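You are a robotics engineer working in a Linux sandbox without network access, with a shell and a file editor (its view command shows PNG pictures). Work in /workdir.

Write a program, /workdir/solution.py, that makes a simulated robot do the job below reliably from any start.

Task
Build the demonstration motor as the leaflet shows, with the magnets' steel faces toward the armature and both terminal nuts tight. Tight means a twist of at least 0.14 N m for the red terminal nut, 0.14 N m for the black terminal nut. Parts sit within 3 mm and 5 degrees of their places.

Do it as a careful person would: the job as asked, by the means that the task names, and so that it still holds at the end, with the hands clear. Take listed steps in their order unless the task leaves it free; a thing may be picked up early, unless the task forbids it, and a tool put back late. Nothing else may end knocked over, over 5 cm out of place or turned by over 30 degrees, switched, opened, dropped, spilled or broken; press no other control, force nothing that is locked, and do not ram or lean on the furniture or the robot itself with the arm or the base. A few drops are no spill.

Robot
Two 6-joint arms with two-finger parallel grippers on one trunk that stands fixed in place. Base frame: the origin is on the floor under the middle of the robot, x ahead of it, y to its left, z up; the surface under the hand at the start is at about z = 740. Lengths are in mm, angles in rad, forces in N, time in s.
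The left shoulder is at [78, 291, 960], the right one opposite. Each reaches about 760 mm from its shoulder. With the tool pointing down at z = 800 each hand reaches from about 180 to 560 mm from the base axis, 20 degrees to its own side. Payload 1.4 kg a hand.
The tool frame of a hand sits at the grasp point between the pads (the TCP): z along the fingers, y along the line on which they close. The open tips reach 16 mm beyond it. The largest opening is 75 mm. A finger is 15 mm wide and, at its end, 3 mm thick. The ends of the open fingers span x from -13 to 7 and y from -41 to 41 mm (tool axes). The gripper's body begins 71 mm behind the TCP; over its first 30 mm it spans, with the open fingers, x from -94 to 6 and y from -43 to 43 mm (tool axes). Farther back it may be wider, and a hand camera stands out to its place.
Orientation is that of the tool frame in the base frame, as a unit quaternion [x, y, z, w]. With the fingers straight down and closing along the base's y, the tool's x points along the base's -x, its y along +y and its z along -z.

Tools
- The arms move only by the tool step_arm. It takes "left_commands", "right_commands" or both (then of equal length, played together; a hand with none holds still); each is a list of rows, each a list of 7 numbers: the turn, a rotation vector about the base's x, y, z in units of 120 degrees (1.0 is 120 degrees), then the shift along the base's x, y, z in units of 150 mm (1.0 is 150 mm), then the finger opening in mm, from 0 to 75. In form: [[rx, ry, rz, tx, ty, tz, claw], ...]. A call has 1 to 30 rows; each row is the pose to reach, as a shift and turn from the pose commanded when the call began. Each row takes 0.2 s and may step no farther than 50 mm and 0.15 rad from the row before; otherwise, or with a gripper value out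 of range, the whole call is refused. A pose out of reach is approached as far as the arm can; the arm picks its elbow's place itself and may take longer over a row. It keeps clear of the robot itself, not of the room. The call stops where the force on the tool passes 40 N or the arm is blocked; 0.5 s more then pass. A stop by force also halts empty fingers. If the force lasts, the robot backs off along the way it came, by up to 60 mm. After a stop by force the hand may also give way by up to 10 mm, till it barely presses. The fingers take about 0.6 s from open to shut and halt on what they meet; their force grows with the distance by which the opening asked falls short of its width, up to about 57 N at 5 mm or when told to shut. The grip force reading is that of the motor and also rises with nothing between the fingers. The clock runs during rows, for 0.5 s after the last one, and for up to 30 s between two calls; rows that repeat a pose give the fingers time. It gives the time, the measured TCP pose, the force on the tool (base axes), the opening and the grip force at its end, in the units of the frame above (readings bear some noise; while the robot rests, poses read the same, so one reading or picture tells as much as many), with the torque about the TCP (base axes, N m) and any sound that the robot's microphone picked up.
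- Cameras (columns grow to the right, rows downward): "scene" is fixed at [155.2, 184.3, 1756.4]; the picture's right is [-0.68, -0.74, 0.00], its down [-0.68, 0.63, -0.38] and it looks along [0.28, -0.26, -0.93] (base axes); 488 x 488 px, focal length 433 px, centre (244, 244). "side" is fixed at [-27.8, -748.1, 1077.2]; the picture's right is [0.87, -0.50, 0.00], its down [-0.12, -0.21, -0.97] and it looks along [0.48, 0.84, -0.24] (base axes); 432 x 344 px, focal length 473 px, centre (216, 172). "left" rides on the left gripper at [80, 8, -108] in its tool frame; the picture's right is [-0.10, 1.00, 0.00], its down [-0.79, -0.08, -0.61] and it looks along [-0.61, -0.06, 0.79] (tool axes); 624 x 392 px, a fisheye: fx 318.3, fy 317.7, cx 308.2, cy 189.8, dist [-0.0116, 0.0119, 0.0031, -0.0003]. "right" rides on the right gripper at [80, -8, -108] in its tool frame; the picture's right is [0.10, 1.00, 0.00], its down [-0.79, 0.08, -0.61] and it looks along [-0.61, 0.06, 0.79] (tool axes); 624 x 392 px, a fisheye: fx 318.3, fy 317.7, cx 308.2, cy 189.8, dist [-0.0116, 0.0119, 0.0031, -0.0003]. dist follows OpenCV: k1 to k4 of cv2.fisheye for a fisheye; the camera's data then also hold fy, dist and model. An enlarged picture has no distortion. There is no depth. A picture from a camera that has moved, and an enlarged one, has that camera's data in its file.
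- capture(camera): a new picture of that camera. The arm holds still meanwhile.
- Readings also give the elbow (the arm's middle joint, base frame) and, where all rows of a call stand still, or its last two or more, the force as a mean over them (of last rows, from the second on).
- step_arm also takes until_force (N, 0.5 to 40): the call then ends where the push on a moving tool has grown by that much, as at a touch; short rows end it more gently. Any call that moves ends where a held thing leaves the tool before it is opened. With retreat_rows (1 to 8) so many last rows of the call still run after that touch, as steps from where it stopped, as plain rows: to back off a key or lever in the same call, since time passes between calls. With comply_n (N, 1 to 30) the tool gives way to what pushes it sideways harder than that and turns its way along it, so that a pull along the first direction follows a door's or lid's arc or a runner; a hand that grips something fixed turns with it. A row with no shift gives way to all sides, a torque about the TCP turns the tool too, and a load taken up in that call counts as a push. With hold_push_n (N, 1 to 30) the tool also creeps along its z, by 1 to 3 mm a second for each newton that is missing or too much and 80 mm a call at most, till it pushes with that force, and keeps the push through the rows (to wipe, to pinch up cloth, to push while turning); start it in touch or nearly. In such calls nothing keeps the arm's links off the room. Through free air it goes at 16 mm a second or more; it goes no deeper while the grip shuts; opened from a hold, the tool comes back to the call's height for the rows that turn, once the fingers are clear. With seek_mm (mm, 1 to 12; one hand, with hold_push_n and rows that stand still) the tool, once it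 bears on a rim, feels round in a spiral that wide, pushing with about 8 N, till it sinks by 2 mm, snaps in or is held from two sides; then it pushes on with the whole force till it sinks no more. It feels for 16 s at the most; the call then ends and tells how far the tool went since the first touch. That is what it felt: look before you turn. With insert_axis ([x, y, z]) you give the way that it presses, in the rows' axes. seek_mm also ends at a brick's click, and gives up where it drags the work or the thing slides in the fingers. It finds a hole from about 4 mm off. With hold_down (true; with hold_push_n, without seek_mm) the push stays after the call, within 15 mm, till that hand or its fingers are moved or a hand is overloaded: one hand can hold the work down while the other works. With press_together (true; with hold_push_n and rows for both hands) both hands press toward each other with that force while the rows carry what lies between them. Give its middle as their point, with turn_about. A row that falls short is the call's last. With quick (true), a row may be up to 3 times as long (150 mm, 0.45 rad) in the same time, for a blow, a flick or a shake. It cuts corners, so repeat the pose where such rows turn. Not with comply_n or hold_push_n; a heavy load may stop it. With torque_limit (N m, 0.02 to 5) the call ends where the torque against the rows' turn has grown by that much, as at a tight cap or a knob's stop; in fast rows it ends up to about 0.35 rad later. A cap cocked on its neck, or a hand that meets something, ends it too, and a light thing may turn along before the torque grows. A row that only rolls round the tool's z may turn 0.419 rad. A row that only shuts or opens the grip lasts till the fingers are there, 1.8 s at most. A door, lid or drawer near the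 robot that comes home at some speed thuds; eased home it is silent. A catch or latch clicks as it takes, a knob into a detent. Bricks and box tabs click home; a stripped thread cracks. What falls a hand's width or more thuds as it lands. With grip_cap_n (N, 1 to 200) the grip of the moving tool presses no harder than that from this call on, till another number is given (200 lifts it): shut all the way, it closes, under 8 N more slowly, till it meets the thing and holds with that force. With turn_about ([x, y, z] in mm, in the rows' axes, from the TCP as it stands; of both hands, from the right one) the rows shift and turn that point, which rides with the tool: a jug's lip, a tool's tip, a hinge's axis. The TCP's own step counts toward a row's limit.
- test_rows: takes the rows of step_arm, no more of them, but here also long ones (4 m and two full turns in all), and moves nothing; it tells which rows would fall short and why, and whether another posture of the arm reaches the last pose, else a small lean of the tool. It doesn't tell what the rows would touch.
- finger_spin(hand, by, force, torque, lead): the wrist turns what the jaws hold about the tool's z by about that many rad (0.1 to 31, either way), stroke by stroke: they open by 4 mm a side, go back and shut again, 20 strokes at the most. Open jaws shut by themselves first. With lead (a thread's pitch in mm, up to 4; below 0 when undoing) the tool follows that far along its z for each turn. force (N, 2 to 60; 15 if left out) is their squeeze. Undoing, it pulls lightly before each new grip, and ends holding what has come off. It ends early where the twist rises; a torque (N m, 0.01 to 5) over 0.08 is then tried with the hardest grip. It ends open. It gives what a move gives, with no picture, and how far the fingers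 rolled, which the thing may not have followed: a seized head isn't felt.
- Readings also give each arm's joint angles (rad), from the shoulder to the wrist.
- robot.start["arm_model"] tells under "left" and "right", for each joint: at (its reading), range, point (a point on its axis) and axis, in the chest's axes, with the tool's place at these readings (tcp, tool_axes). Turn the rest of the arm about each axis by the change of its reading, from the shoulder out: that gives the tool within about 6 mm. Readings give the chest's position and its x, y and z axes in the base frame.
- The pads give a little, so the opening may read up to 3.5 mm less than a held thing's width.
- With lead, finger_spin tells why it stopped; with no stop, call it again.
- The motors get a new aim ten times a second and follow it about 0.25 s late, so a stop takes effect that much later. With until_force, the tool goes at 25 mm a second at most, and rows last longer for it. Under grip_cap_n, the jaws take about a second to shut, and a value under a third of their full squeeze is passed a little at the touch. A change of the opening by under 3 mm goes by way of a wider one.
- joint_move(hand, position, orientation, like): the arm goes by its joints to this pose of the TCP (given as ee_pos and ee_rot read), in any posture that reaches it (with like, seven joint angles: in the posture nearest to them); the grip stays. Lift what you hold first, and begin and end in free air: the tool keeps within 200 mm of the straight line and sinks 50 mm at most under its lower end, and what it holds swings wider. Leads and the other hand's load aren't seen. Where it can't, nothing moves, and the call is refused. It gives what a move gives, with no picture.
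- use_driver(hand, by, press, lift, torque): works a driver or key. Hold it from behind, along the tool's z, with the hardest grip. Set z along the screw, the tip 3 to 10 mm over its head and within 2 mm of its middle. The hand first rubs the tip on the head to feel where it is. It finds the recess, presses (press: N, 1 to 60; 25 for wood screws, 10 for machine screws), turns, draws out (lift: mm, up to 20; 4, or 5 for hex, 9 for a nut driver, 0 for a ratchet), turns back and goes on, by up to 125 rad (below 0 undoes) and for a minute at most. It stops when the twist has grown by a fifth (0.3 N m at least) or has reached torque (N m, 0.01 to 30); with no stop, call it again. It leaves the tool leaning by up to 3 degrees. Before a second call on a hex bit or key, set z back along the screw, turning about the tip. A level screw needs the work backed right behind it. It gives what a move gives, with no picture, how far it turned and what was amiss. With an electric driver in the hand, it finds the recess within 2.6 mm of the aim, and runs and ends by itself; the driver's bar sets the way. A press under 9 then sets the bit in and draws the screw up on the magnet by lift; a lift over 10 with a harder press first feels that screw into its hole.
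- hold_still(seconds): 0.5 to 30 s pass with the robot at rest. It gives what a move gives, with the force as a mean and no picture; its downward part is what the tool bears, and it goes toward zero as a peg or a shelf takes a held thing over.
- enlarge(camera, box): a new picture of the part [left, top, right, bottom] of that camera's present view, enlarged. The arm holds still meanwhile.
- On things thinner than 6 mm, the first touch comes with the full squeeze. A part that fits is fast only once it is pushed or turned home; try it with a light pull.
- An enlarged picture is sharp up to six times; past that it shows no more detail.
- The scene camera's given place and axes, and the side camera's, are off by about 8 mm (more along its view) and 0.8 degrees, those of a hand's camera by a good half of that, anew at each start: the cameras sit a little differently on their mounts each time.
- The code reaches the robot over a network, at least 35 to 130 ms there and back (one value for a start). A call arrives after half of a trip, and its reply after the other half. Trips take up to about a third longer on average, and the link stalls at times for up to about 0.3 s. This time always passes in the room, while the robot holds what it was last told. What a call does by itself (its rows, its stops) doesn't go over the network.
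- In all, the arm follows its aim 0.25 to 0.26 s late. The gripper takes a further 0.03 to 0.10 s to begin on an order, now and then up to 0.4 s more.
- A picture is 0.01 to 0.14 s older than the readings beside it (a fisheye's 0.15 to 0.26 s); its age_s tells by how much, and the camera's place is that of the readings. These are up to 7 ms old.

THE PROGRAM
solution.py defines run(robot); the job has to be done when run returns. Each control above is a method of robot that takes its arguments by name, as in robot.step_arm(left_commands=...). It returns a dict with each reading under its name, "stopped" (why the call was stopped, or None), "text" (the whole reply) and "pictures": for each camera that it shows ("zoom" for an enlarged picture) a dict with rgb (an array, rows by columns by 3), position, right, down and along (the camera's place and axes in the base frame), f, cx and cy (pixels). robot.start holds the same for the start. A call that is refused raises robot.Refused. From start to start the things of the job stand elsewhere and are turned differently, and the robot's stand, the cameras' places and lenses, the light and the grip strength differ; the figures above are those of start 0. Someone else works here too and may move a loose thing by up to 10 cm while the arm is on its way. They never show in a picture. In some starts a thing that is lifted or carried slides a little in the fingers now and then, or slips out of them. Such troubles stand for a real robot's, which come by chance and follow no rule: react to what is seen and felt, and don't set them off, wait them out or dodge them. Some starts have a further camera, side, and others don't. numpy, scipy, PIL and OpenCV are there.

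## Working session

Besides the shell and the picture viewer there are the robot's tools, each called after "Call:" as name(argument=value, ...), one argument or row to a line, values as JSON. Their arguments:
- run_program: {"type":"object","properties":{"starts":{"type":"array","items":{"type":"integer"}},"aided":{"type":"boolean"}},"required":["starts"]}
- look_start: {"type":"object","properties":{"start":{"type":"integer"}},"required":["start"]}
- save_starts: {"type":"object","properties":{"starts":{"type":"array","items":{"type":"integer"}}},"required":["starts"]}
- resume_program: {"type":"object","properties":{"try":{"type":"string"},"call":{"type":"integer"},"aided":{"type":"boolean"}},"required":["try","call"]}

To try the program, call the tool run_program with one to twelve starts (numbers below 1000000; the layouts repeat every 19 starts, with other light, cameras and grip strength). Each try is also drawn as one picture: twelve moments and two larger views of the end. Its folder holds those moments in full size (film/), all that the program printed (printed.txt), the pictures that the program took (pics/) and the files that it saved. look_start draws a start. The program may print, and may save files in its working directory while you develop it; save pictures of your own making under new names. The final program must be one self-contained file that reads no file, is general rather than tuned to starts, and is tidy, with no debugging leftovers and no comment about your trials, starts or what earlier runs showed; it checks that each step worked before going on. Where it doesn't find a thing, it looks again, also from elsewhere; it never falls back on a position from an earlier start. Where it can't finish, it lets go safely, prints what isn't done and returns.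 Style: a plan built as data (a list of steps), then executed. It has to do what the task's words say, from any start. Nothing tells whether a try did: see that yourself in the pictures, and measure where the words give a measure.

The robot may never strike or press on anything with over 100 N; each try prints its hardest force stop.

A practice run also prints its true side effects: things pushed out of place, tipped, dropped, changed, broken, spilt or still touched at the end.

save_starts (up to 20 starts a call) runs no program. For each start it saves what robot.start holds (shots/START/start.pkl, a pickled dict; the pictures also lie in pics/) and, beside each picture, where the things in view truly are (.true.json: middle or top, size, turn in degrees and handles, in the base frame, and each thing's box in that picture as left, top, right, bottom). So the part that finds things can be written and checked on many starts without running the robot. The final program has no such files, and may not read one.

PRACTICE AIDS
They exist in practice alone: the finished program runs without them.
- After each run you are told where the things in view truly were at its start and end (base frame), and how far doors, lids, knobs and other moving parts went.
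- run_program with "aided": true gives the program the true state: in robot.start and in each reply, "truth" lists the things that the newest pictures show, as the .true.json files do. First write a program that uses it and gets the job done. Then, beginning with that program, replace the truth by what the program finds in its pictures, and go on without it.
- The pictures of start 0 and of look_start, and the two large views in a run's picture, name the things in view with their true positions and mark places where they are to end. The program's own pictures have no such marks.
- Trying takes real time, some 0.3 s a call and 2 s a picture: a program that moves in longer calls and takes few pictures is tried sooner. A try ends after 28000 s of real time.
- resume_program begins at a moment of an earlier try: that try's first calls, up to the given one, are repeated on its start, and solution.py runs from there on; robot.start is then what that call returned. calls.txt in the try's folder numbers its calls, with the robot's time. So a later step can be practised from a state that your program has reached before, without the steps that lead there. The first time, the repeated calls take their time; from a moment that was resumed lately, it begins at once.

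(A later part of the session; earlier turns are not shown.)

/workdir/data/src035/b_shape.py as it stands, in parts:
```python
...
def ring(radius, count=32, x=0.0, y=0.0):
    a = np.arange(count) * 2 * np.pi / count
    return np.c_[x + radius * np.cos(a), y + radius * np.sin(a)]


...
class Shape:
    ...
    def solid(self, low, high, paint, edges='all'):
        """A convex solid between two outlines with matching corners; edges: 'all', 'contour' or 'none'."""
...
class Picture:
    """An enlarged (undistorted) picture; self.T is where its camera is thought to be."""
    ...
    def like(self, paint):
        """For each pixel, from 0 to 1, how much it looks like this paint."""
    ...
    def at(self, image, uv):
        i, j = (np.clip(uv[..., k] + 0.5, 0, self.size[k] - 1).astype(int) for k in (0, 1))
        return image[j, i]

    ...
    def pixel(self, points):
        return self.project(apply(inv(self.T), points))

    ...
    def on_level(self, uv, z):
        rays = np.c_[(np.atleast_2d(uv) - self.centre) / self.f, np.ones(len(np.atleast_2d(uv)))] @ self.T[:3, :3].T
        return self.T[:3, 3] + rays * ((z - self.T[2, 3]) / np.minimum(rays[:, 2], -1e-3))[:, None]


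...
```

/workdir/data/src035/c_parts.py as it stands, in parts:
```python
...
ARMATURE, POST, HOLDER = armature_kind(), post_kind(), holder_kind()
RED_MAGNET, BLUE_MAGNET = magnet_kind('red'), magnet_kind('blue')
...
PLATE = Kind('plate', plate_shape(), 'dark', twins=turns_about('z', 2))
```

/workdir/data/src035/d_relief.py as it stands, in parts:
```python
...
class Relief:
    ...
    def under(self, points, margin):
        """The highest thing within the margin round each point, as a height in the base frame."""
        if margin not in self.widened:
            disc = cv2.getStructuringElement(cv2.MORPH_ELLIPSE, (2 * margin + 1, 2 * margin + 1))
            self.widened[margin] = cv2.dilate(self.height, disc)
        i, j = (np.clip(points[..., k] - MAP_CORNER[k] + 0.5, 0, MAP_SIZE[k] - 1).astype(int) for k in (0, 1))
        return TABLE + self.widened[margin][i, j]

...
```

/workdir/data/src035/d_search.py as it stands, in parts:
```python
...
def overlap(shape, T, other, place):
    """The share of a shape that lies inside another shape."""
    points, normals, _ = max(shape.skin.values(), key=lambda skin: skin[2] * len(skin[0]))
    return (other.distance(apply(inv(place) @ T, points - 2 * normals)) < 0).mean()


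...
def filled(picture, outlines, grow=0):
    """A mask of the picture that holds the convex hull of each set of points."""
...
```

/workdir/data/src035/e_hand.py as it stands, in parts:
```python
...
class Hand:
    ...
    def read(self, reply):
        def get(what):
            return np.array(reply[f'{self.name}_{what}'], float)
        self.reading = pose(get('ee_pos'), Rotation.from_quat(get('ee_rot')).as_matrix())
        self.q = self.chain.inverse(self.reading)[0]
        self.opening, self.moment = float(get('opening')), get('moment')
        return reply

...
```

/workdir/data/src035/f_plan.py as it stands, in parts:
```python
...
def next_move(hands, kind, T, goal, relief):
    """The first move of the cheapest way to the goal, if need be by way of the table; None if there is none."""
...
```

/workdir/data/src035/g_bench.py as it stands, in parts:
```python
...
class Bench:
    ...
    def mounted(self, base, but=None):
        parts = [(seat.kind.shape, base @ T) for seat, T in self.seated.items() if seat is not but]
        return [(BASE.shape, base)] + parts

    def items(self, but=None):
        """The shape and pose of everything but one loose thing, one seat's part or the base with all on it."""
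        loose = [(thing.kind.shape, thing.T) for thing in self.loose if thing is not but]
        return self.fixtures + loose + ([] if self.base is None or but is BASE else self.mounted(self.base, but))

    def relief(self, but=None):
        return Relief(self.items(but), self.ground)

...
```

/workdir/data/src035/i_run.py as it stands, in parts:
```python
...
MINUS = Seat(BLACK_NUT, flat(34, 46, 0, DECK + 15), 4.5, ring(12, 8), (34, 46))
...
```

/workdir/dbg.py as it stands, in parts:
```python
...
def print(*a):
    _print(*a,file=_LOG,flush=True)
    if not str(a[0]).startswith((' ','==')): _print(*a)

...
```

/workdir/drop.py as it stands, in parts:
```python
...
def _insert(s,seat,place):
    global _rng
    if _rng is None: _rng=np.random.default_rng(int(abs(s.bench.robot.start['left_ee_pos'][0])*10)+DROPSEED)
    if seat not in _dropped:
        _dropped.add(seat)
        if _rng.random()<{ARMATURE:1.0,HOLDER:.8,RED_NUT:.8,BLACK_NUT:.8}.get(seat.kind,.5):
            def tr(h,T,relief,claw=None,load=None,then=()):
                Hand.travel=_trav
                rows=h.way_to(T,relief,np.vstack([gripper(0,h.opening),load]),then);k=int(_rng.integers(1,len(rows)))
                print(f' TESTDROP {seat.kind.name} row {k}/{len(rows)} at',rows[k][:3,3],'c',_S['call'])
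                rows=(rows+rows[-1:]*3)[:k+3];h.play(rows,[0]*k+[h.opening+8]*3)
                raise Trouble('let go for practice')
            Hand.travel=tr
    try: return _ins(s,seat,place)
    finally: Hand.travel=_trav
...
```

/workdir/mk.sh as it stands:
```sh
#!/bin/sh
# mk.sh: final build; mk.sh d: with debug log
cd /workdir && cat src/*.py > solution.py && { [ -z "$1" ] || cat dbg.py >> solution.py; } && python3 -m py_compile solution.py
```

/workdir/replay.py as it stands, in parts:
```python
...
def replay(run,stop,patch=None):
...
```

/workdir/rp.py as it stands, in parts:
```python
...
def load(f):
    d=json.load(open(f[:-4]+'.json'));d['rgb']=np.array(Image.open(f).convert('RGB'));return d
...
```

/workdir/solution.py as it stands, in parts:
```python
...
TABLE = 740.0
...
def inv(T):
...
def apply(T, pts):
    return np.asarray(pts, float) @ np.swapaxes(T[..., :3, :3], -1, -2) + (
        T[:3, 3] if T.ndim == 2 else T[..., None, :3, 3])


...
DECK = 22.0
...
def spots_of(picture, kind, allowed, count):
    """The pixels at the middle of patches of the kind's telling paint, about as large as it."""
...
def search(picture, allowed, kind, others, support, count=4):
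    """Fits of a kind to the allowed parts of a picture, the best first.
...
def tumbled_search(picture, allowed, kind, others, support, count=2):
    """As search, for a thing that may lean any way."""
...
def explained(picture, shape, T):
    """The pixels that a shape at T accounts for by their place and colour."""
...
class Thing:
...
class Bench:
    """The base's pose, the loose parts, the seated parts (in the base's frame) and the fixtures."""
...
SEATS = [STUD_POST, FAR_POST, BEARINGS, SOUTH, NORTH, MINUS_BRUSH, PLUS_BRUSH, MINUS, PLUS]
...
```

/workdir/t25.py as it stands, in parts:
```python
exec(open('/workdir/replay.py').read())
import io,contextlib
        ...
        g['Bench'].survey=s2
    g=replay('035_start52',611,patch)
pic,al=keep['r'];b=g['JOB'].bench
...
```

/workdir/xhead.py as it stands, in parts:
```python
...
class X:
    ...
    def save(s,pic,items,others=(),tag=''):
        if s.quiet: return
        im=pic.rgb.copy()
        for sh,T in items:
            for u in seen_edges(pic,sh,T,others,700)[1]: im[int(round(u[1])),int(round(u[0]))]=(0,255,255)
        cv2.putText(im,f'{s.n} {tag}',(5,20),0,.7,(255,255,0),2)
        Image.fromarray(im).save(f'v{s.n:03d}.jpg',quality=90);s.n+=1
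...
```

View /workdir/pics/m.png

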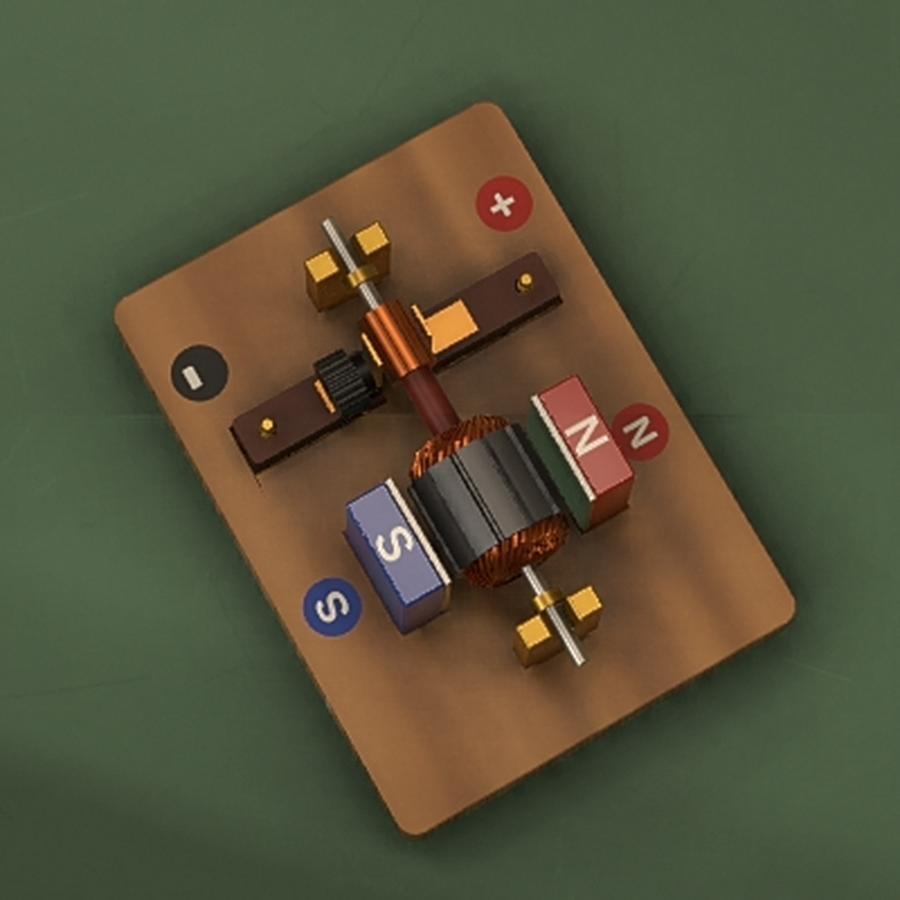

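```bash
cd /workdir; cat > t26.py <<'E'
exec(open('/workdir/replay.py').read())
import io,contextlib
with contextlib.redirect_stdout(io.StringIO()):
    keep={}
    def patch(g):
        ss=g['Bench'].survey
        def s2(s,*a):
            r=ss(s,*a);keep['r']=r;return r
        g['Bench'].survey=s2
    g=replay('035_start52',611,patch)
pic,al=keep['r'];b=g['JOB'].bench
SH={id(g[k].shape):k for k in 'BASE ARMATURE POST HOLDER RED_MAGNET BLUE_MAGNET RED_NUT BLACK_NUT PLATE'.split()}
d=dict(pic={k:v for k,v in pic.__dict__.items()},al=al,base=b.base,ground=b.ground,fix=[('POST' if sh is g['POST'].fixture else 'ARMATURE' if sh is g['ARMATURE'].fixture else 'PLATE',T) for sh,T in b.fixtures],loose=[(SH[id(t.kind.shape)],t.T) for t in b.loose],seated=[g['SEATS'].index(s) for s in b.seated])
pickle.dump(d,open('/workdir/data/nut52.pkl','wb'))
print(list(d['pic']))
E
time python3 t26.py; sed -n 1,140p src/b_shape.py | grep -n "class Picture" ; grep -n "class Picture" -A75 src/b_shape.py; cat src/d_relief.py
```

```text
['rgb', 'f', 'centre', 'told', 'T', 'size', 'soft', 'tints', 'likeness']
182:class Picture:
183-    """An enlarged (undistorted) picture; self.T is where its camera is thought to be."""
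184-
185-    def __init__(self, data, gains=1.0):
186-        self.rgb = np.asarray(data['rgb'], np.float32) * gains
187-        self.f, self.centre = data['f'], np.array([data['cx'], data['cy']]) - 0.5
188-        axes = np.array([data['right'], data['down'], data['along']], float).T
189-        self.told = pose(data['position'], Rotation.from_matrix(axes).as_matrix())
190-        self.T = self.told
191-        self.size = np.array(self.rgb.shape[1::-1])
192-        self.soft = cv2.GaussianBlur(self.rgb, (0, 0), 0.7)
193-        self.tints, self.likeness = None, {}
194-
195-    def balanced(self):
196-        """The picture's tints, with the camera's cast and exposure taken out by the table and the wood."""
197-        r, g, b = np.moveaxis(np.log(self.soft + 8), -1, 0)
198-        tints = np.stack([r - g, b - g, g], -1) - GREEN.astype(np.float32)
199-        some = tints[::4, ::4].reshape(-1, 3)
200-        misses = np.vstack([some - PAINTS[paint][0][:3] for paint in ('table', 'wood')])
201-        misses = misses[np.abs(misses[:, :2]).max(1) < 0.11]
202-        cast = np.percentile(misses, (50, 50, 60), axis=0).diagonal() if len(misses) > 50 else (0, 0, g.mean())
203-        return tints - np.float32(cast)
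204-
205-    def like(self, paint):
206-        """For each pixel, from 0 to 1, how much it looks like this paint."""
207-        if self.tints is None:
208-            self.tints = self.balanced()
209-        if paint not in self.likeness:
210-            far = np.min([cv2.transform(((self.tints - look[:3]) / look[3:]) ** 2, np.ones((1, 3)))
211-                          for look in np.float32(PAINTS[paint])], 0)
212-            self.likeness[paint] = 1 / (1 + (far / 7) ** 3)
213-        return self.likeness[paint]
214-
215-    def at(self, image, uv):
216-        i, j = (np.clip(uv[..., k] + 0.5, 0, self.size[k] - 1).astype(int) for k in (0, 1))
217-        return image[j, i]
218-
219-    def project(self, points):
220-        return points[..., :2] / np.maximum(points[..., 2:], 1.0) * self.f + self.centre
221-
222-    def pixel(self, points):
223-        return self.project(apply(inv(self.T), points))
224-
225-    def shows(self, uv, margin=0):
226-        return ((uv >= margin) & (uv <= self.size - 1 - margin)).all(-1)
227-
228-    def on_level(self, uv, z):
229-        rays = np.c_[(np.atleast_2d(uv) - self.centre) / self.f, np.ones(len(np.atleast_2d(uv)))] @ self.T[:3, :3].T
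230-        return self.T[:3, 3] + rays * ((z - self.T[2, 3]) / np.minimum(rays[:, 2], -1e-3))[:, None]
231-
232-
233-def seen_edges(picture, shape, T, others=(), most=260):
234-    """The shape's edge points in view at pose T: indices, pixels, normals, and how a nudge moves them."""
235-    C = inv(picture.T) @ T
236-    eye = inv(C)[:3, 3]
237-    sight = unit(eye - shape.p)
238-    f1, f2 = (sight * shape.n1).sum(1), (sight * shape.n2).sum(1)
239-    keep = np.where(shape.smooth, f1 * f2 <= 0, np.maximum(f1, f2) > 0.03)
240-    ahead = apply(C, shape.p)
241-    keep &= (ahead[:, 2] > 20) & picture.shows(picture.project(ahead), 4)
242-    keep &= np.abs((sight * shape.t).sum(1)) < 0.97
243-    index = np.flatnonzero(keep)
244-    index = index[~shape.hides(eye, shape.p[index] + 0.05 * sight[index], -0.04)]
245-    for other, place, grow in others:
246-        relative = inv(place) @ T
247-        index = index[~other.hides(apply(relative, eye), apply(relative, shape.p[index] + 0.3 * sight[index]), grow)]
248-    if len(index) > most:
249-        index = index[np.linspace(0, len(index) - 1, most).astype(int)]
250-    P = ahead[index]
251-    uv = picture.project(P)
252-    along = unit(picture.project(apply(C, shape.p[index] + 0.1 * shape.t[index])) - uv)
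253-    normal = np.c_[-along[:, 1], along[:, 0]]
254-    slope = np.c_[normal, -(normal * P[:, :2]).sum(1) / P[:, 2]] * (picture.f / P[:, 2:]) @ C[:3, :3]
255-    return index, uv, normal, np.c_[slope, np.cross(shape.p[index], slope)]
256-
257-


# ----------------------------------------------------------------------------
# A height map of the table, for keeping the gripper clear of things
# ----------------------------------------------------------------------------

MAP_CORNER, MAP_SIZE = np.array([60, -760]), np.array([860, 1420])
STAND_FRONT, STAND_HEIGHT = 165, 135


class Relief:
    def __init__(self, items, ground=None):
        self.height = np.zeros(MAP_SIZE, np.uint8) if ground is None else ground.copy()
        self.widened = {}
        for shape, T in items:
            for normals, offsets, corners, _ in shape.solids:
                self.stamp(normals @ T[:3, :3].T, offsets + normals @ T[:3, :3].T @ T[:3, 3] + 0.4, apply(T, corners))

    def stamp(self, normals, offsets, corners):
        low = np.clip(corners[:, :2].min(0) - MAP_CORNER - 1, 0, MAP_SIZE).astype(int)
        high = np.clip(corners[:, :2].max(0) - MAP_CORNER + 2, 0, MAP_SIZE).astype(int)
        cells = np.moveaxis(np.mgrid[low[0]:high[0], low[1]:high[1]], 0, -1) + MAP_CORNER
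        rise = np.where(np.abs(normals[:, 2]) < 1e-4, 1e-4, normals[:, 2])
        z = (offsets - cells @ normals[:, :2].T) / rise
        top, bottom = z[..., rise > 0].min(-1), z[..., rise < 0].max(-1)
        patch = self.height[low[0]:high[0], low[1]:high[1]]
        np.maximum(patch, np.where(top > bottom, np.clip(top - TABLE, 0, 255), 0).astype(np.uint8), out=patch)

    def under(self, points, margin):
        """The highest thing within the margin round each point, as a height in the base frame."""
        if margin not in self.widened:
            disc = cv2.getStructuringElement(cv2.MORPH_ELLIPSE, (2 * margin + 1, 2 * margin + 1))
            self.widened[margin] = cv2.dilate(self.height, disc)
        i, j = (np.clip(points[..., k] - MAP_CORNER[k] + 0.5, 0, MAP_SIZE[k] - 1).astype(int) for k in (0, 1))
        return TABLE + self.widened[margin][i, j]

    def clearance(self, points, margin):
        return (points[..., 2] - self.under(points, margin)).min(-1)
real	2m9.403s
user	3m20.767s
sys	0m1.047s
```

```bash
cd /workdir; cat src/f_plan.py
```

```text
# ----------------------------------------------------------------------------
# Choosing grips, and where the base should stand
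# ----------------------------------------------------------------------------

HOVER = 45.0
LEAST_PLAY, AMPLE_PLAY, PLAY_TO_SPIN, PLAY_TO_PINCH = 9.0, 16.0, 11.0, 12.0
NEVER = 1e3
RELAY = 2.5
UNSTEADY = {POST: 3.0, ARMATURE: 6.0}


def reach_cost(hand, tools):
    """What it costs an arm to work at these true poses, and just above them; more where it has failed."""
    room = np.minimum(hand.arm.room(tools)[1], hand.arm.room(lifted(tools, HOVER))[1])
    lean = np.arccos(np.clip(-tools[..., 2, 2], -1, 1))
    cost = np.where(room < 0.05, NEVER, np.maximum(0, (0.25 - room) / 0.13) ** 2 + 1.5 * lean ** 2)
    for T in hand.failures:
        cost = cost + 3 * np.exp(-(((tools - T)[..., :3, :] / (0.7, 0.7, 0.7, 80)) ** 2).sum((-2, -1)))
    return cost


def crowding_cost(relief, tools, widths, play=LEAST_PLAY):
    """What it costs to have the gripper, that much wider open than the widths, at these poses."""
    cost = np.full(tools.shape[:-2], NEVER)
    widths, steep = np.broadcast_to(widths, cost.shape), tools[..., 2, 2] < -0.45
    for width in np.unique(widths[steep]):
        chosen = steep & (widths == width)
        points = apply(tools[chosen], gripper(width, min(width + play, 75)))
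        tight, snug, roomy = (relief.clearance(points, margin) for margin in (1, 4, 8))
        cost[chosen] = np.where(tight < 1, NEVER, 1.0 * (snug < 1) + 0.4 * (roomy < 1) + 0.3 * (tight < 2))
    return cost


def play_at(relief, tool, width):
    """How much wider than a part the fingers may open at this pose."""
    return AMPLE_PLAY if crowding_cost(relief, tool[None], width, AMPLE_PLAY + 3)[0] < NEVER else LEAST_PLAY


def blindness_cost(relief, tools, seat):
    """What it costs if something stands between the hand's camera and the seat (a pose) that it is to fill."""
    point = np.r_[seat[:2, 3], max(seat[2, 3], TABLE + DECK) + 4]
    sight = unit(tools[..., :3, 3] + tools[..., :3, :3] @ CAMERA - point)
    return 2.0 * (relief.clearance(point + sight[..., None, :] * np.arange(14, 90, 5)[:, None], 1) < 0)


def grip_costs(hands, kind, T, relief):
    """The cost of each hand, grip and twin for a part at T."""
    tools = T @ kind.tools
    reach = np.array([reach_cost(hand, tools) for hand in hands])
    useful = (reach < NEVER).any(0)
    crowding = np.full(useful.shape, NEVER)
    widths = np.broadcast_to(kind.widths[:, None], useful.shape)
    crowding[useful] = crowding_cost(relief, tools[useful], widths[useful])
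    return reach + crowding + kind.costs[:, None] / 2


def free_spots(relief, count=7):
    """Open places on the table, well apart, beginning with those that both arms reach best."""
    grid = np.array([(x, y, TABLE) for x in range(280, 520, 15) for y in range(-450, 451, 15)], float)
    near = np.hypot(grid[:, 0] - 340, 0.6 * grid[:, 1])
    near += 120 * (relief.under(grid, 70) > TABLE) + 1e4 * (relief.under(grid, 45) > TABLE)
    spots = []
    for _ in range(count):
        if near.min() < 1e4:
            spots.append(grid[near.argmin(), :2])
            near += 1e4 * (np.linalg.norm(grid[:, :2] - spots[-1], axis=1) < 110)
    return spots


def resting_places(kind, relief, rests, yaws):
    """Poses on open places of the table in which a part touches nothing else."""
    places = np.array([flat(x, y, yaw) @ rest for x, y in free_spots(relief) for rest in rests for yaw in yaws])
    return places[(relief.under(apply(places, kind.shape.p[::7]), 10) <= TABLE).all(1)]


class Move:
    """One pick and place: the hand, its pose on the part, the grip's width and where the part goes."""

    def __init__(self, hand, grip, width, target=None, final=False, cost=0.0):
        self.hand, self.grip, self.width, self.target, self.final, self.cost = hand, grip, width, target, final, cost


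def easiest_move(hands, kind, T, relief):
    """The easiest way to pick a part up; None if there is none."""
    take = grip_costs(hands, kind, T, relief)
    h, g, i = np.unravel_index(take.argmin(), take.shape)
    return Move(hands[h], kind.tools[g, i], kind.widths[g]) if take.min() < NEVER else None


def next_move(hands, kind, T, goal, relief):
    """The first move of the cheapest way to the goal, if need be by way of the table; None if there is none."""
    take = grip_costs(hands, kind, T, relief)
    leave = grip_costs(hands, kind, goal, relief)[None] + blindness_cost(relief, goal @ kind.tools, goal)
    targets, onward = [goal], np.zeros(1)
    fee = RELAY + UNSTEADY.get(kind, 0.0)
    if (take.min(2) + leave[0].min(2)).min() > fee + take.min() + leave.min():
        yaws = np.radians(np.arange(0, 360, 30))
        relays = list(resting_places(kind, relief, kind.rests[:1], yaws[:1] if kind in NUTS else yaws))
        if T[2, 2] < 0.9 and len(kind.rests) > 1:
            relays += list(resting_places(kind, relief, kind.rests[1:], yaws[::2]))
        targets += relays
        leave = np.array([leave[0]] + [grip_costs(hands, kind, R, relief) for R in relays])
        fees = fee + np.array([2.0 * (R[2, 2] < 0.9) for R in relays])
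        onward = np.r_[0, np.full(len(relays), NEVER)]
        for _ in range(3):
            best = (leave.min(3) + onward[:, None, None]).min(0)
            onward[1:] = fees + (leave[1:].min(3) + best).min((1, 2))
    total = take.min(2) + leave.min(3) + onward[:, None, None]
    if total.min() >= NEVER:
        return None
    n, h, g = np.unravel_index(total.argmin(), total.shape)
    i, j = take[h, g].argmin(), leave[n, h, g].argmin()
    target = targets[n] @ kind.twins[j] @ inv(kind.twins[i])
    return Move(hands[h], kind.tools[g, i], kind.widths[g], target, n == 0, total.min())


def best_push(hands, thing, bench):
    """The best stroke of the shut fingertips to push a part into the open: hand, start and end; or None."""
    points, relief = apply(thing.T, thing.kind.shape.p[::2]), bench.relief(thing)
    middle, low = points.mean(0), points[:, 2].min()
    strokes, costs = [], []
    for way in np.c_[ring(1, 24), np.zeros(24)]:
        ahead, aside = (points - middle) @ way, (points - middle) @ np.cross(UP, way)
        stuck = np.mean([relief.under(points + s * way, 1) > points[:, 2] + 3 for s in (8, 16, 24, 32, 40)])
        crowded = (relief.under(points + 40 * way, 14) > low + 3).mean()
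        for lane in np.linspace(0.7 * aside.min(), 0.7 * aside.max(), 5):
            start = middle + lane * np.cross(UP, way) + (ahead[np.abs(aside - lane) < 8].min(initial=0) - 12) * way
            start[2] = low + 19
            for yaw in np.arctan2(way[1], way[0]) + np.arange(4) * np.pi / 2:
                strokes.append([pose(start + s * way, tool_rot(yaw)) for s in range(0, 50, 12)])
                costs.append(20 * stuck + 3 * crowded + abs(lane) / 10)
    strokes = np.array(strokes)
    costs = costs + crowding_cost(relief, strokes, 0.0, 0.0).max(1)
    costs = costs + crowding_cost(bench.relief(), strokes[:, 0], 0.0, 0.0)
    costs = costs + np.array([reach_cost(hand, strokes).max(1) for hand in hands])
    h, n = np.unravel_index(costs.argmin(), costs.shape)
    return (hands[h], strokes[n, 0], strokes[n, -1]) if costs.min() < NEVER else None


ARC_STEP = 2 * np.pi / len(RED_NUT.twins)
ARC_LENGTHS = (6, 5, 4, 3)


def spin_poses(seat):
    """Upright tool poses all round a nut, in the base's frame, with the fingertips 6 mm above the brush holder."""
    return lifted(seat.place, -2.5) @ seat.kind.tools[0]


def arc_costs(hands, stands, seat, relief, base):
    """For each hand, stand of the base, length and first pose: the cost of turning the nut through that arc."""
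    tools = spin_poses(seat)
    crowding = crowding_cost(relief, base @ tools, seat.kind.widths[0], PLAY_TO_SPIN)
    each = np.array([reach_cost(hand, stands[:, None] @ tools) for hand in hands]) + crowding
    return np.stack([np.max([np.roll(each, -k, 2) for k in range(n + 1)], 0) + 0.2 * (6 - n) ** 2
                     for n in ARC_LENGTHS], 2)


def building_costs(bench, seats, stands):
    """What the whole job would cost with the base at each of these stands."""
    here, total = flat(450, 0, 0), np.zeros(len(stands))
    built, left = [(BASE.shape, here)], list(bench.loose)
    for seat in seats:
        kind, relief = seat.kind, Relief(built)
        tools = here @ seat.place @ kind.tools
        crowding = crowding_cost(relief, tools, kind.widths[:, None]) + blindness_cost(relief, tools, here @ seat.place)
        ways, twins = np.nonzero(crowding < NEVER)
        tools = seat.place @ kind.tools[ways, twins]
        leave = np.array([np.vstack([reach_cost(hand, some[:, None] @ tools) for some in np.array_split(stands, 20)])
                          for hand in bench.hands]) + crowding[ways, twins] + kind.costs[ways] / 2
        cost = leave.min((0, 2)) + RELAY + UNSTEADY.get(kind, 0.0)
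        for thing in [thing for thing in left if thing.kind is kind][:1]:
            left.remove(thing)
            take = grip_costs(bench.hands, kind, thing.T, bench.relief(thing)).min(2)
            cost = np.minimum(cost, (leave + (take - take.min())[:, None, ways]).min((0, 2)))
        total += cost
        if kind in NUTS:
            total += 2 * arc_costs(bench.hands, stands, seat, relief, here).min((0, 2, 3))
        built.append((kind.shape, here @ seat.place))
    return total


def drag_path(start, end, count=25):
    shift, twist = (end - start)[:2, 3], wrap(yaw_of(end) - yaw_of(start))
    return np.array([flat(*(start[:2, 3] + s * shift), yaw_of(start) + s * twist) for s in np.linspace(0, 1, count)])


def in_the_way(path, shape, T):
    """Whether a shape is too near to the base as that slides along a path."""
    points = apply(inv(path), apply(T, shape.p[::3]))[..., :2]
    distance = np.linalg.norm(np.maximum(np.abs(points) - BASE_HALF, 0), axis=-1).min(1)
    return distance.min() < min(14, distance[0] - 1.5) or distance[-1] < min(26, distance[0])


def best_drag(bench, seats):
    """A worthwhile slide of the base: the move, and the loose parts in its way. None if it stands well."""
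    base = bench.base
    stands = np.array([base] + [flat(x, y, yaw_of(base) + twist) for x in range(340, 500, 30)
                                for y in range(-180, 181, 30) for twist in np.radians(range(-100, 101, 20))])
    building = building_costs(bench, seats, stands)
    costs = building + 2.0 + np.linalg.norm((stands - base)[:, :2, 3], axis=1) / 150
    costs += np.abs(wrap(np.array([yaw_of(T) for T in stands]) - yaw_of(base))) / 1.5
    bounds, relief, best, least = Relief([], bench.ground), bench.relief(BASE), None, building[0]
    for k in np.argsort(costs):
        if costs[k] >= min(least, NEVER):
            break
        path = drag_path(base, stands[k])
        if (bounds.under(apply(path, BASE.shape.corners), 6) > TABLE).any() or any(
                in_the_way(path, shape, T) for shape, T in bench.fixtures):
            continue
        blocking = [thing for thing in bench.loose if in_the_way(path, thing.kind.shape, thing.T)]
        tools = path[::3, None] @ BASE.tools[:, 0]
        crowding = crowding_cost(relief, tools, BASE.widths, PLAY_TO_PINCH)
        reach = np.array([(reach_cost(hand, tools) + crowding).max(0) + BASE.costs for hand in bench.hands])
        cost = costs[k] + reach.min() + RELAY * len(blocking)
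        if cost < min(least, NEVER):
            h, g = np.unravel_index(reach.argmin(), reach.shape)
            least, best = cost, (Move(bench.hands[h], BASE.tools[g, 0], BASE.widths[g], stands[k]), blocking)
    return best
```

```bash
cd /workdir; ls -la data/nut52.pkl; diff -rq src data/src035
```

```text
-rw-r--r-- 1 agent agent 188863023 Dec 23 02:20 data/nut52.pkl
```

```bash
cd /workdir; ./mk.sh; cat > t27.py <<'E'
import pickle,sys,numpy as np,time
from PIL import Image
exec(open('/workdir/solution.py').read())
np.set_printoptions(precision=2,suppress=True,linewidth=170)
d=pickle.load(open('/workdir/data/nut52.pkl','rb'))
pic=Picture.__new__(Picture);pic.__dict__.update(d['pic'])
st=pickle.load(open('/workdir/runs/035_start52/replies.pkl','rb'))
class R: start=st
b=Bench(R);b.base=d['base'];b.ground=d['ground']
G=globals()
b.fixtures=[(G[k].fixture if k!='PLATE' else PLATE.shape,T) for k,T in d['fix']]
b.loose=[Thing(G[k],T) for k,T in d['loose']];b.seated={SEATS[i]:SEATS[i].place for i in d['seated']}
al=d['al']
for sh,T in b.items(): al=al&~explained(pic,sh,T)
if __name__=='__main__' and len(sys.argv)==1:
    for s in spots_of(pic,BLACK_NUT,al,6): print(s,apply(inv(b.base),pic.on_level(s,TABLE+42)[0]))
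    others=[(sh,T,0.) for sh,T in b.items()]
    for f in search(pic,al,BLACK_NUT,others,b.support,4)[:4]: print('level',f.worth,f.share,f.count,(inv(b.base)@f.T)[:3,3],f.T[2,2])
    for f in tumbled_search(pic,al,BLACK_NUT,others,b.support,4)[:4]: print('tumb',f.worth,f.share,f.count,(inv(b.base)@f.T)[:3,3],f.T[2,2])
    sup=lambda k,p:(TABLE+DECK+10.7,[])
    for f in search(pic,al,BLACK_NUT,others,sup,4)[:4]: print('level+',f.worth,f.share,f.count,(inv(b.base)@f.T)[:3,3],f.T[2,2])
    uv=pic.pixel(b.base[:3,3]+[0,0,30]).astype(int);sl=np.s_[uv[1]-200:uv[1]+200,uv[0]-200:uv[0]+200]
    a=np.hstack([pic.rgb.clip(0,255)[sl],np.dstack([pic.like('black')*255,al*120,pic.like('brown')*255])[sl]]).astype(np.uint8)
    Image.fromarray(a).resize((1200,600)).save('pics/m.png')
E
time python3 t27.py; grep -n "PAINTS =" -A22 src/b_shape.py; grep -n "def paint_match" -A25 src/b_shape.py
```

```text
[1440. 1243.] [-373.45 -297.57   42.  ]
[  0. 732.] [426.62 391.26  42.  ]
[ 813. 1122.] [-100.25   23.42   42.  ]
[ 789. 1136.] [-100.31   42.17   42.  ]
[ 769. 1147.] [-99.97  57.52  42.  ]
[ 872. 1087.] [-99.76 -23.23  42.  ]
level 0.40972080099787905 0.456239253282547 39 [432.74 398.49  -0.32] 0.9999980707018663
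level 0.40108017397431556 0.44568657875061035 38 [432.62 398.4   -0.29] 0.9999986812248378
level 0.40036026386509765 0.446062833070755 38 [432.15 398.33  -0.31] 0.9999981604607915
level 0.3960588009816769 0.4412098526954651 38 [433.17 398.57  -0.3 ] 0.9999987397610292
tumb 0.2678682672694055 0.3670817017555237 41 [-375.87 -315.77    7.02] -0.13838423261315905
tumb 0.23285741827995166 0.3586210012435913 22 [436.28 406.33   3.04] 0.03250446931627371
tumb 0.21934471112094872 0.2404593676328659 37 [429.35 402.91  10.81] 0.019359383262010935
tumb 0.18517747550369087 0.3968658745288849 15 [437.22 405.69   7.19] 0.1313822050644201
level+ 0.4282867261092244 0.4777086675167084 35 [418.05 393.08  32.45] 0.9999991054477393
level+ 0.4193637817064514 0.46458953619003296 36 [417.56 392.93  32.46] 0.9999991354000326
level+ 0.4193541314451436 0.4646742045879364 36 [418.03 393.1   32.42] 0.9999985650348959
level+ 0.4160164661598419 0.46471425890922546 36 [418.1  393.13  32.41] 0.9999982796711602
155:PAINTS = {
156-    'table': [(0, 0, -0.1, .035, .035, .35)],
157-    'paper': [(.27, .1, .35, .08, .1, .3)],
158-    'wood': [(.52, -.16, 0, .06, .06, .3), (.44, -.22, -.55, .08, .08, .3)],
159-    'hole': [(.52, -.15, -.7, .12, .18, .35), (.6, .05, -1.8, .6, .15, .5)],
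160-    'red': [(1.1, .05, -.7, .22, .09, .4), (.65, .12, .15, .2, .06, .3), (.8, -.05, -.9, .2, .05, .35),
161-            (1.3, -.22, -1.25, .13, .08, .3)],
162-    'blue': [(-.1, .65, -.6, .15, .2, .4), (.15, .45, .2, .08, .12, .35)],
163-    'black': [(.25, .15, -.7, .05, .05, .3), (.03, -.02, -1.25, .08, .08, .3), (.3, 0, -1.3, .12, .12, .4)],
164-    'dark': [(.24, .17, -.55, .06, .06, .35), (.05, 0, -1.1, .08, .08, .3)],
165-    'brown': [(.64, .03, -.7, .09, .05, .3), (.52, -.08, -1.25, .16, .07, .3), (.85, 0, -.9, .1, .1, .3)],
166-    'copper': [(.61, -.45, 0, .08, .12, .35), (.82, -.5, -.8, .15, .25, .4), (.3, -.4, -.65, .1, .18, .25)],
167-    'brass': [(.43, -.5, .3, .06, .15, .35), (.4, -.55, -.65, .13, .25, .35), (.3, -.15, -.9, .06, .12, .25),
168-              (.68, -1.1, -.6, .1, .2, .3)],
169-    'steel': [(.03, 0, -.4, .06, .05, .17), (.24, .17, .1, .06, .06, .5), (.48, -.15, -.45, .1, .1, .3)],
170-    'iron': [(.21, .17, -.35, .06, .05, .35), (.24, .19, -1.5, .06, .05, .3)],
171-}
172-
173-
174-def white_balance(rgb):
175-    """The gains that take out a camera's colour cast, from a wide view in which the table is the greenest thing."""
176-    colours = cv2.blur(np.asarray(rgb, np.float32), (5, 5))[::4, ::4].reshape(-1, 3) + 8
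177-    tints = np.log(colours / colours[:, 1:2])
379:def paint_match(picture, shape, T, others=()):
380-    """From 0 to 1, how well the picture's colours are those of the shape at T; small patches count for more."""
381-    eye, total, weight = apply(inv(T), picture.T[:3, 3]), 0.0, 1e-9
382-    for paint, (points, normals, area) in shape.skin.items():
383-        sight = unit(eye - points)
384-        facing, uv = (sight * normals).sum(1), picture.pixel(apply(T, points))
385-        index = np.flatnonzero((facing > 0) & picture.shows(uv))
386-        for other, place, grow in [(shape, T, -0.04), *others]:
387-            relative = inv(place) @ T
388-            index = index[~other.hides(apply(relative, eye), apply(relative, (points + 0.3 * sight)[index]), grow)]
389-        if len(index):
390-            share = (area * facing[index].sum()) ** 0.4
391-            total += share * np.average(picture.at(picture.like(paint), uv[index]), weights=facing[index])
392-            weight += share
393-    return total / weight
real	0m7.167s
user	0m10.684s
sys	0m0.457s
```

View /workdir/pics/m.png

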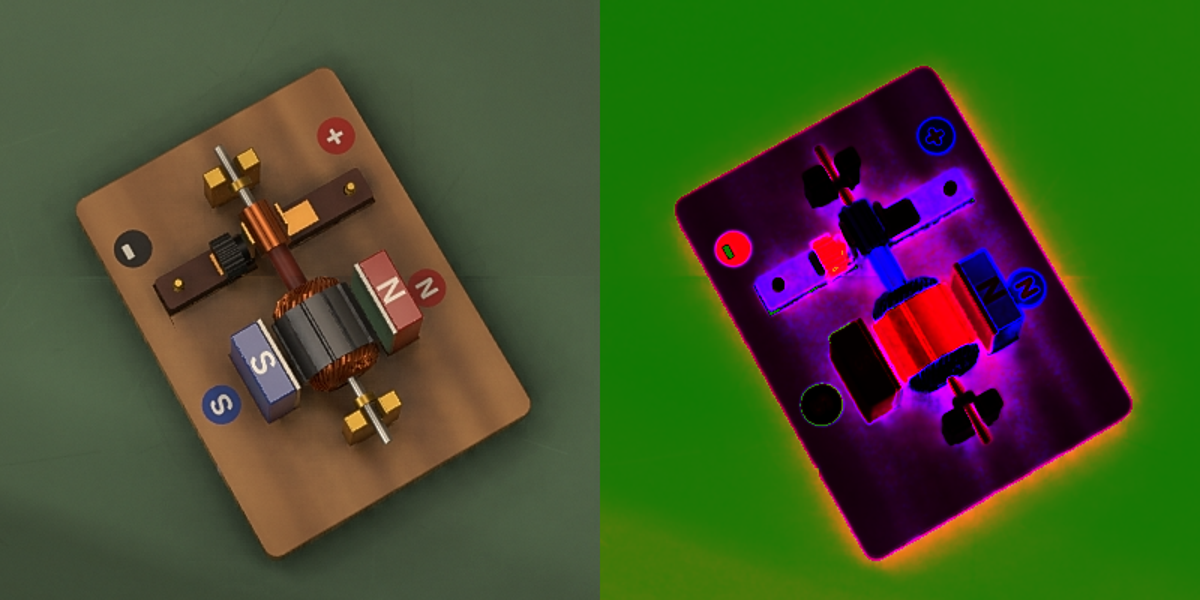

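```bash
cd /workdir; cat > t28.py <<'E'
import sys;sys.argv.append('x')
exec(open('t27.py').read())
P=apply(b.base,np.c_[[34,19]+ring(4,8),np.full(8,45)]);uv=pic.pixel(P)
print('allowed0',pic.at(d['al'],uv))
for sh,T in b.items():
    e=pic.at(explained(pic,sh,T),uv)
    if e.any(): print(list(sh.skin),e,{p:pic.at(pic.like(p),uv) for p in sh.skin})
print(pic.at(pic.like('black'),uv))
E
python3 t28.py; grep -n "def mark" -A16 src/b_shape.py; grep -n "def finish" -A40 src/b_shape.py
```

```text
allowed0 [ True  True  True  True  True  True  True  True]
['brown', 'copper', 'hole'] [ True  True  True  True  True  True  True  True] {'brown': array([0.2 , 0.04, 0.06, 0.05, 0.05, 0.08, 0.05, 0.05], dtype=float32), 'copper': array([0.23, 0.22, 0.23, 0.23, 0.21, 0.22, 0.22, 0.23], dtype=float32), 'hole': array([0.92, 0.66, 0.75, 0.69, 0.73, 0.8 , 0.72, 0.71], dtype=float32)}
[0.99 1.   1.   1.   1.   1.   1.   1.  ]
65:    def mark(self, outline, z, paint=None, facing=1.0):
66-        """An outline drawn on a level face: a label, or the rim of a hole."""
67-        points = np.c_[outline, np.full(len(outline), z)]
68-        self.lines += [(a, b, UP * facing, UP * facing, DRAWN) for a, b in zip(points, np.roll(points, -1, 0))]
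69-        if paint:
70-            self.marks.append((points, UP * facing, paint))
71-        return self
72-
73-    def seam(self, outline, z):
74-        """A level line on upright faces, which it follows anticlockwise."""
75-        points = np.c_[outline, np.full(len(outline), z)]
76-        self.lines += [(a, b, *[unit(np.cross(b - a, UP))] * 2, DRAWN) for a, b in zip(points, points[1:])]
77-        return self
78-
79-    def paint_at(self, points):
80-        """For each point the index of the paint of the solid it lies in, or -1."""
81-        found = np.full(points.shape[:-1], -1)
87:    def finish(self):
88-        """Strews points along the edges, thinly on long ones, but for those hidden in or flush with a neighbour."""
89-        rows = []
90-        for a, b, n1, n2, kind in self.lines:
91-            length = np.linalg.norm(b - a)
92-            count = max(1, int(length / (3.6 if length > 100 and kind == CREASE else 1.2)))
93-            for s in (np.arange(count) + 0.5) / count:
94-                if count < 4 or 0.9 < s * length < length - 0.9:
95-                    rows.append(np.r_[a + s * (b - a), (b - a) / length, n1, n2, kind])
96-        rows = np.array(rows).reshape(-1, 13)
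97-        p, t, n1, n2, kind = rows[:, :3], rows[:, 3:6], rows[:, 6:9], rows[:, 9:12], rows[:, 12]
98-        angles = (np.arange(8) + 0.5) * np.pi / 4
99-        around = n1[:, None] * np.cos(angles)[:, None] + np.cross(t, n1)[:, None] * np.sin(angles)[:, None]
100-        paints = self.paint_at(p[:, None] + 0.1 * around)
101-        filled = (paints >= 0).sum(1)
102-        one_paint = ((paints < 0) | (paints == paints.max(1, keepdims=True))).all(1)
103-        flush = (filled == 4) & one_paint & ((n1 * n2).sum(1) < 0.3)
104-        keep = (kind == DRAWN) | ((filled < 7) & ~flush)
105-        self.p, self.t, self.n1, self.n2, self.smooth = (v[keep] for v in (p, t, n1, n2, kind == CONTOUR))
106-        self.corners = np.vstack([solid[2] for solid in self.solids])
107-        self.middle = (self.corners.min(0) + self.corners.max(0)) / 2
108-        self.radius = np.linalg.norm(self.corners - self.middle, axis=1).max()
109-        self.skin = self.strew_skin()
110-        return self
111-
112-    def strew_skin(self, count=260):
113-        """For each paint: points on the open surface, their normals, and the area that each stands for."""
114-        rng, skin = np.random.default_rng(0), {}
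115-        faces = self.faces + self.marks
116-        for paint in sorted({face[2] for face in faces}):
117-            pieces = [(P[0], P[i], P[i + 1], n) for P, n, own in faces if own == paint for i in range(1, len(P) - 1)]
118-            a, b, c, n = (np.array(v) for v in zip(*pieces))
119-            area = np.cumsum(np.linalg.norm(np.cross(b - a, c - a), axis=1) / 2)
120-            k = np.searchsorted(area, (np.arange(count) + 0.5) / count * area[-1])
121-            s, t = np.sort(rng.random((count, 2)), axis=1).T[..., None]
122-            points = s * a[k] + (t - s) * b[k] + (1 - t) * c[k]
123-            bare = self.paint_at(points + 0.1 * n[k]) < 0
124-            for P, _, own in self.marks:
125-                if own != paint:
126-                    bare &= ((points < P.min(0) - 0.01) | (points > P.max(0) + 0.01)).any(1)
127-            skin[paint] = points[bare], n[k][bare], area[-1] / count
```

```bash
cd /workdir; cat > t28.py <<'E'
import sys;sys.argv.append('x')
exec(open('t27.py').read())
def explained2(picture, shape, T, least):
    grow = int(2.5 * picture.f / np.linalg.norm(picture.T[:3, 3] - T[:3, 3])) + 1
    mask = False
    for paint in shape.skin:
        outlines = [solid[2] for solid in shape.solids if solid[3] == paint]
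        outlines += [points for points, _, own in shape.marks if own == paint]
        mask = mask | (filled(picture, [apply(T, P) for P in outlines], grow) & (picture.like(paint) > least))
    return mask
al=filled(pic,[apply(T,sh.corners) for sh,T in b.mounted(b.base)[1:]],12)
for sh,T in b.items(): al&=~explained2(pic,sh,T,0.5)
rel=b.relief()
def sup(kind,point):
    ray=point+np.linspace(0.08,0,80)[:,None]*(pic.T[:3,3]-point)
    tops=rel.under(ray,2)
    return tops[(ray[:,2]<=tops+0.5).argmax()],[]
others=[(sh,T,0.) for sh,T in b.items()]
for K in (BLACK_NUT,RED_NUT,HOLDER):
  print(K.name)
  for s in spots_of(pic,K,al,4): print(s,apply(inv(b.base),pic.on_level(s,TABLE+42)[0]),sup(0,pic.on_level(s,TABLE+DECK)[0]))
  fs=search(pic,al,K,others,sup,4)
  for f in fs[:3]: print('level+',f.worth,f.share,f.count,(inv(b.base)@f.T)[:3,3],(inv(b.base)@f.T)[:3,2])
  for f in tumbled_search(pic,al,K,others,sup,4)[:3]: print('tumb',f.worth,f.share,f.count,(inv(b.base)@f.T)[:3,3],(inv(b.base)@f.T)[:3,2])
  if K is BLACK_NUT:
    T=fs[0].T;print('overlap',[overlap(K.shape,T,sh,P) for sh,P in b.items()])
    m=next_move(b.hands,K,T,b.base@MINUS.place,b.relief());print(m and (m.hand.name,m.cost,m.final,(inv(b.base)@T@m.grip)[:3]))
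E
python3 t28.py
```

```text
black nut
[723. 950.] [32.14 18.16 42.  ] (np.float64(773.0), [])
[ 830. 1026.] [-49.96 -19.51  42.  ] (np.float64(762.0), [])
[783. 946.] [ 14.05 -19.4   42.  ] (np.float64(762.0), [])
[711. 939.] [43.   21.58 42.  ] (np.float64(772.0), [])
level+ 0.6147349631900905 0.7023051381111145 94 [30.7  11.72 42.8 ] [ 0.06  1.   -0.  ]
level+ 0.4645920174662126 0.5633544921875 114 [33.21 28.   42.77] [-0.26 -0.97  0.  ]
level+ 0.4530923768857839 0.5675535798072815 117 [33.39 19.85 46.98] [-0. -0. -1.]
tumb 0.7257649548373117 0.8701972365379333 103 [41.67 19.65 49.75] [-0.97 -0.11 -0.21]
tumb 0.7133370377763157 0.8593608140945435 104 [40.61 20.02 55.28] [-0.98 -0.09 -0.2 ]
tumb 0.6726147520680267 0.8054617047309875 74 [42.5  18.89 40.34] [-0.99 -0.12 -0.11]
overlap [np.float64(0.0), np.float64(0.0), np.float64(0.0), np.float64(0.0), np.float64(0.0), np.float64(0.0), np.float64(0.0), np.float64(0.0), np.float64(0.0), np.float64(0.0), np.float64(0.0), np.float64(0.0), np.float64(0.0)]
('right', np.float64(3.7513166722682083), np.True_, array([[-0.05, -1.  , -0.05, 31.72],
       [-0.71,  0.06, -0.71, 27.56],
       [ 0.71,  0.  , -0.71, 50.57]]))
red nut
[783. 946.] [ 14.05 -19.4   42.  ] (np.float64(762.0), [])
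[ 830. 1026.] [-49.96 -19.51  42.  ] (np.float64(762.0), [])
[792. 964.] [  0.04 -18.48  42.  ] (np.float64(806.0), [])
[ 724. 1001.] [ 0.86 35.1  42.  ] (np.float64(813.0), [])
level+ 0.18499202536628687 0.3907173275947571 74 [-11.97 -23.19  75.78] [ 0.66  0.75 -0.  ]
level+ 0.18285021634887508 0.3890475332736969 74 [-11.92 -23.25  75.78] [ 0.65  0.76 -0.  ]
level+ 0.18258131187299792 0.3884584903717041 74 [-11.92 -23.24  75.79] [ 0.65  0.76 -0.  ]
tumb 0.46825389923061467 0.6558198928833008 92 [ 28.23 -15.86  35.31] [-0.97 -0.16 -0.2 ]
tumb 0.38425073677607074 0.5972771644592285 114 [-8.76 -4.69 86.95] [ 0.96 -0.26  0.09]
tumb 0.3839352427999823 0.5943654179573059 116 [-9.83 -3.85 93.72] [ 0.96 -0.26  0.09]
brush holder
[787. 949.] [ 10.85 -20.76  42.  ] (np.float64(762.0), [])
[ 832. 1021.] [-47.68 -22.45  42.  ] (np.float64(762.0), [])
[724. 952.] [30.58 18.25 42.  ] (np.float64(773.0), [])
level+ 0.4692103730731012 0.64139723777771 32 [-29.72  -6.38  22.  ] [ 0. -0.  1.]
level+ 0.3590370945931007 0.5168161988258362 42 [-30.92  -6.23  22.01] [-0. -0.  1.]
level+ 0.35617274762460677 0.5348612070083618 91 [-35.05 -16.98  22.  ] [-0.  0.  1.]
tumb 0.3874101982495165 0.5682350993156433 92 [-33.4  -25.31  26.48] [-0.12  0.59  0.8 ]
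tumb 0.36783618581946836 0.5626628398895264 94 [-33.81 -25.38  29.04] [-0.11  0.6   0.79]
tumb 0.363394036537346 0.44312870502471924 73 [-27.95 -24.98  14.84] [-0.48  0.5   0.73]
```

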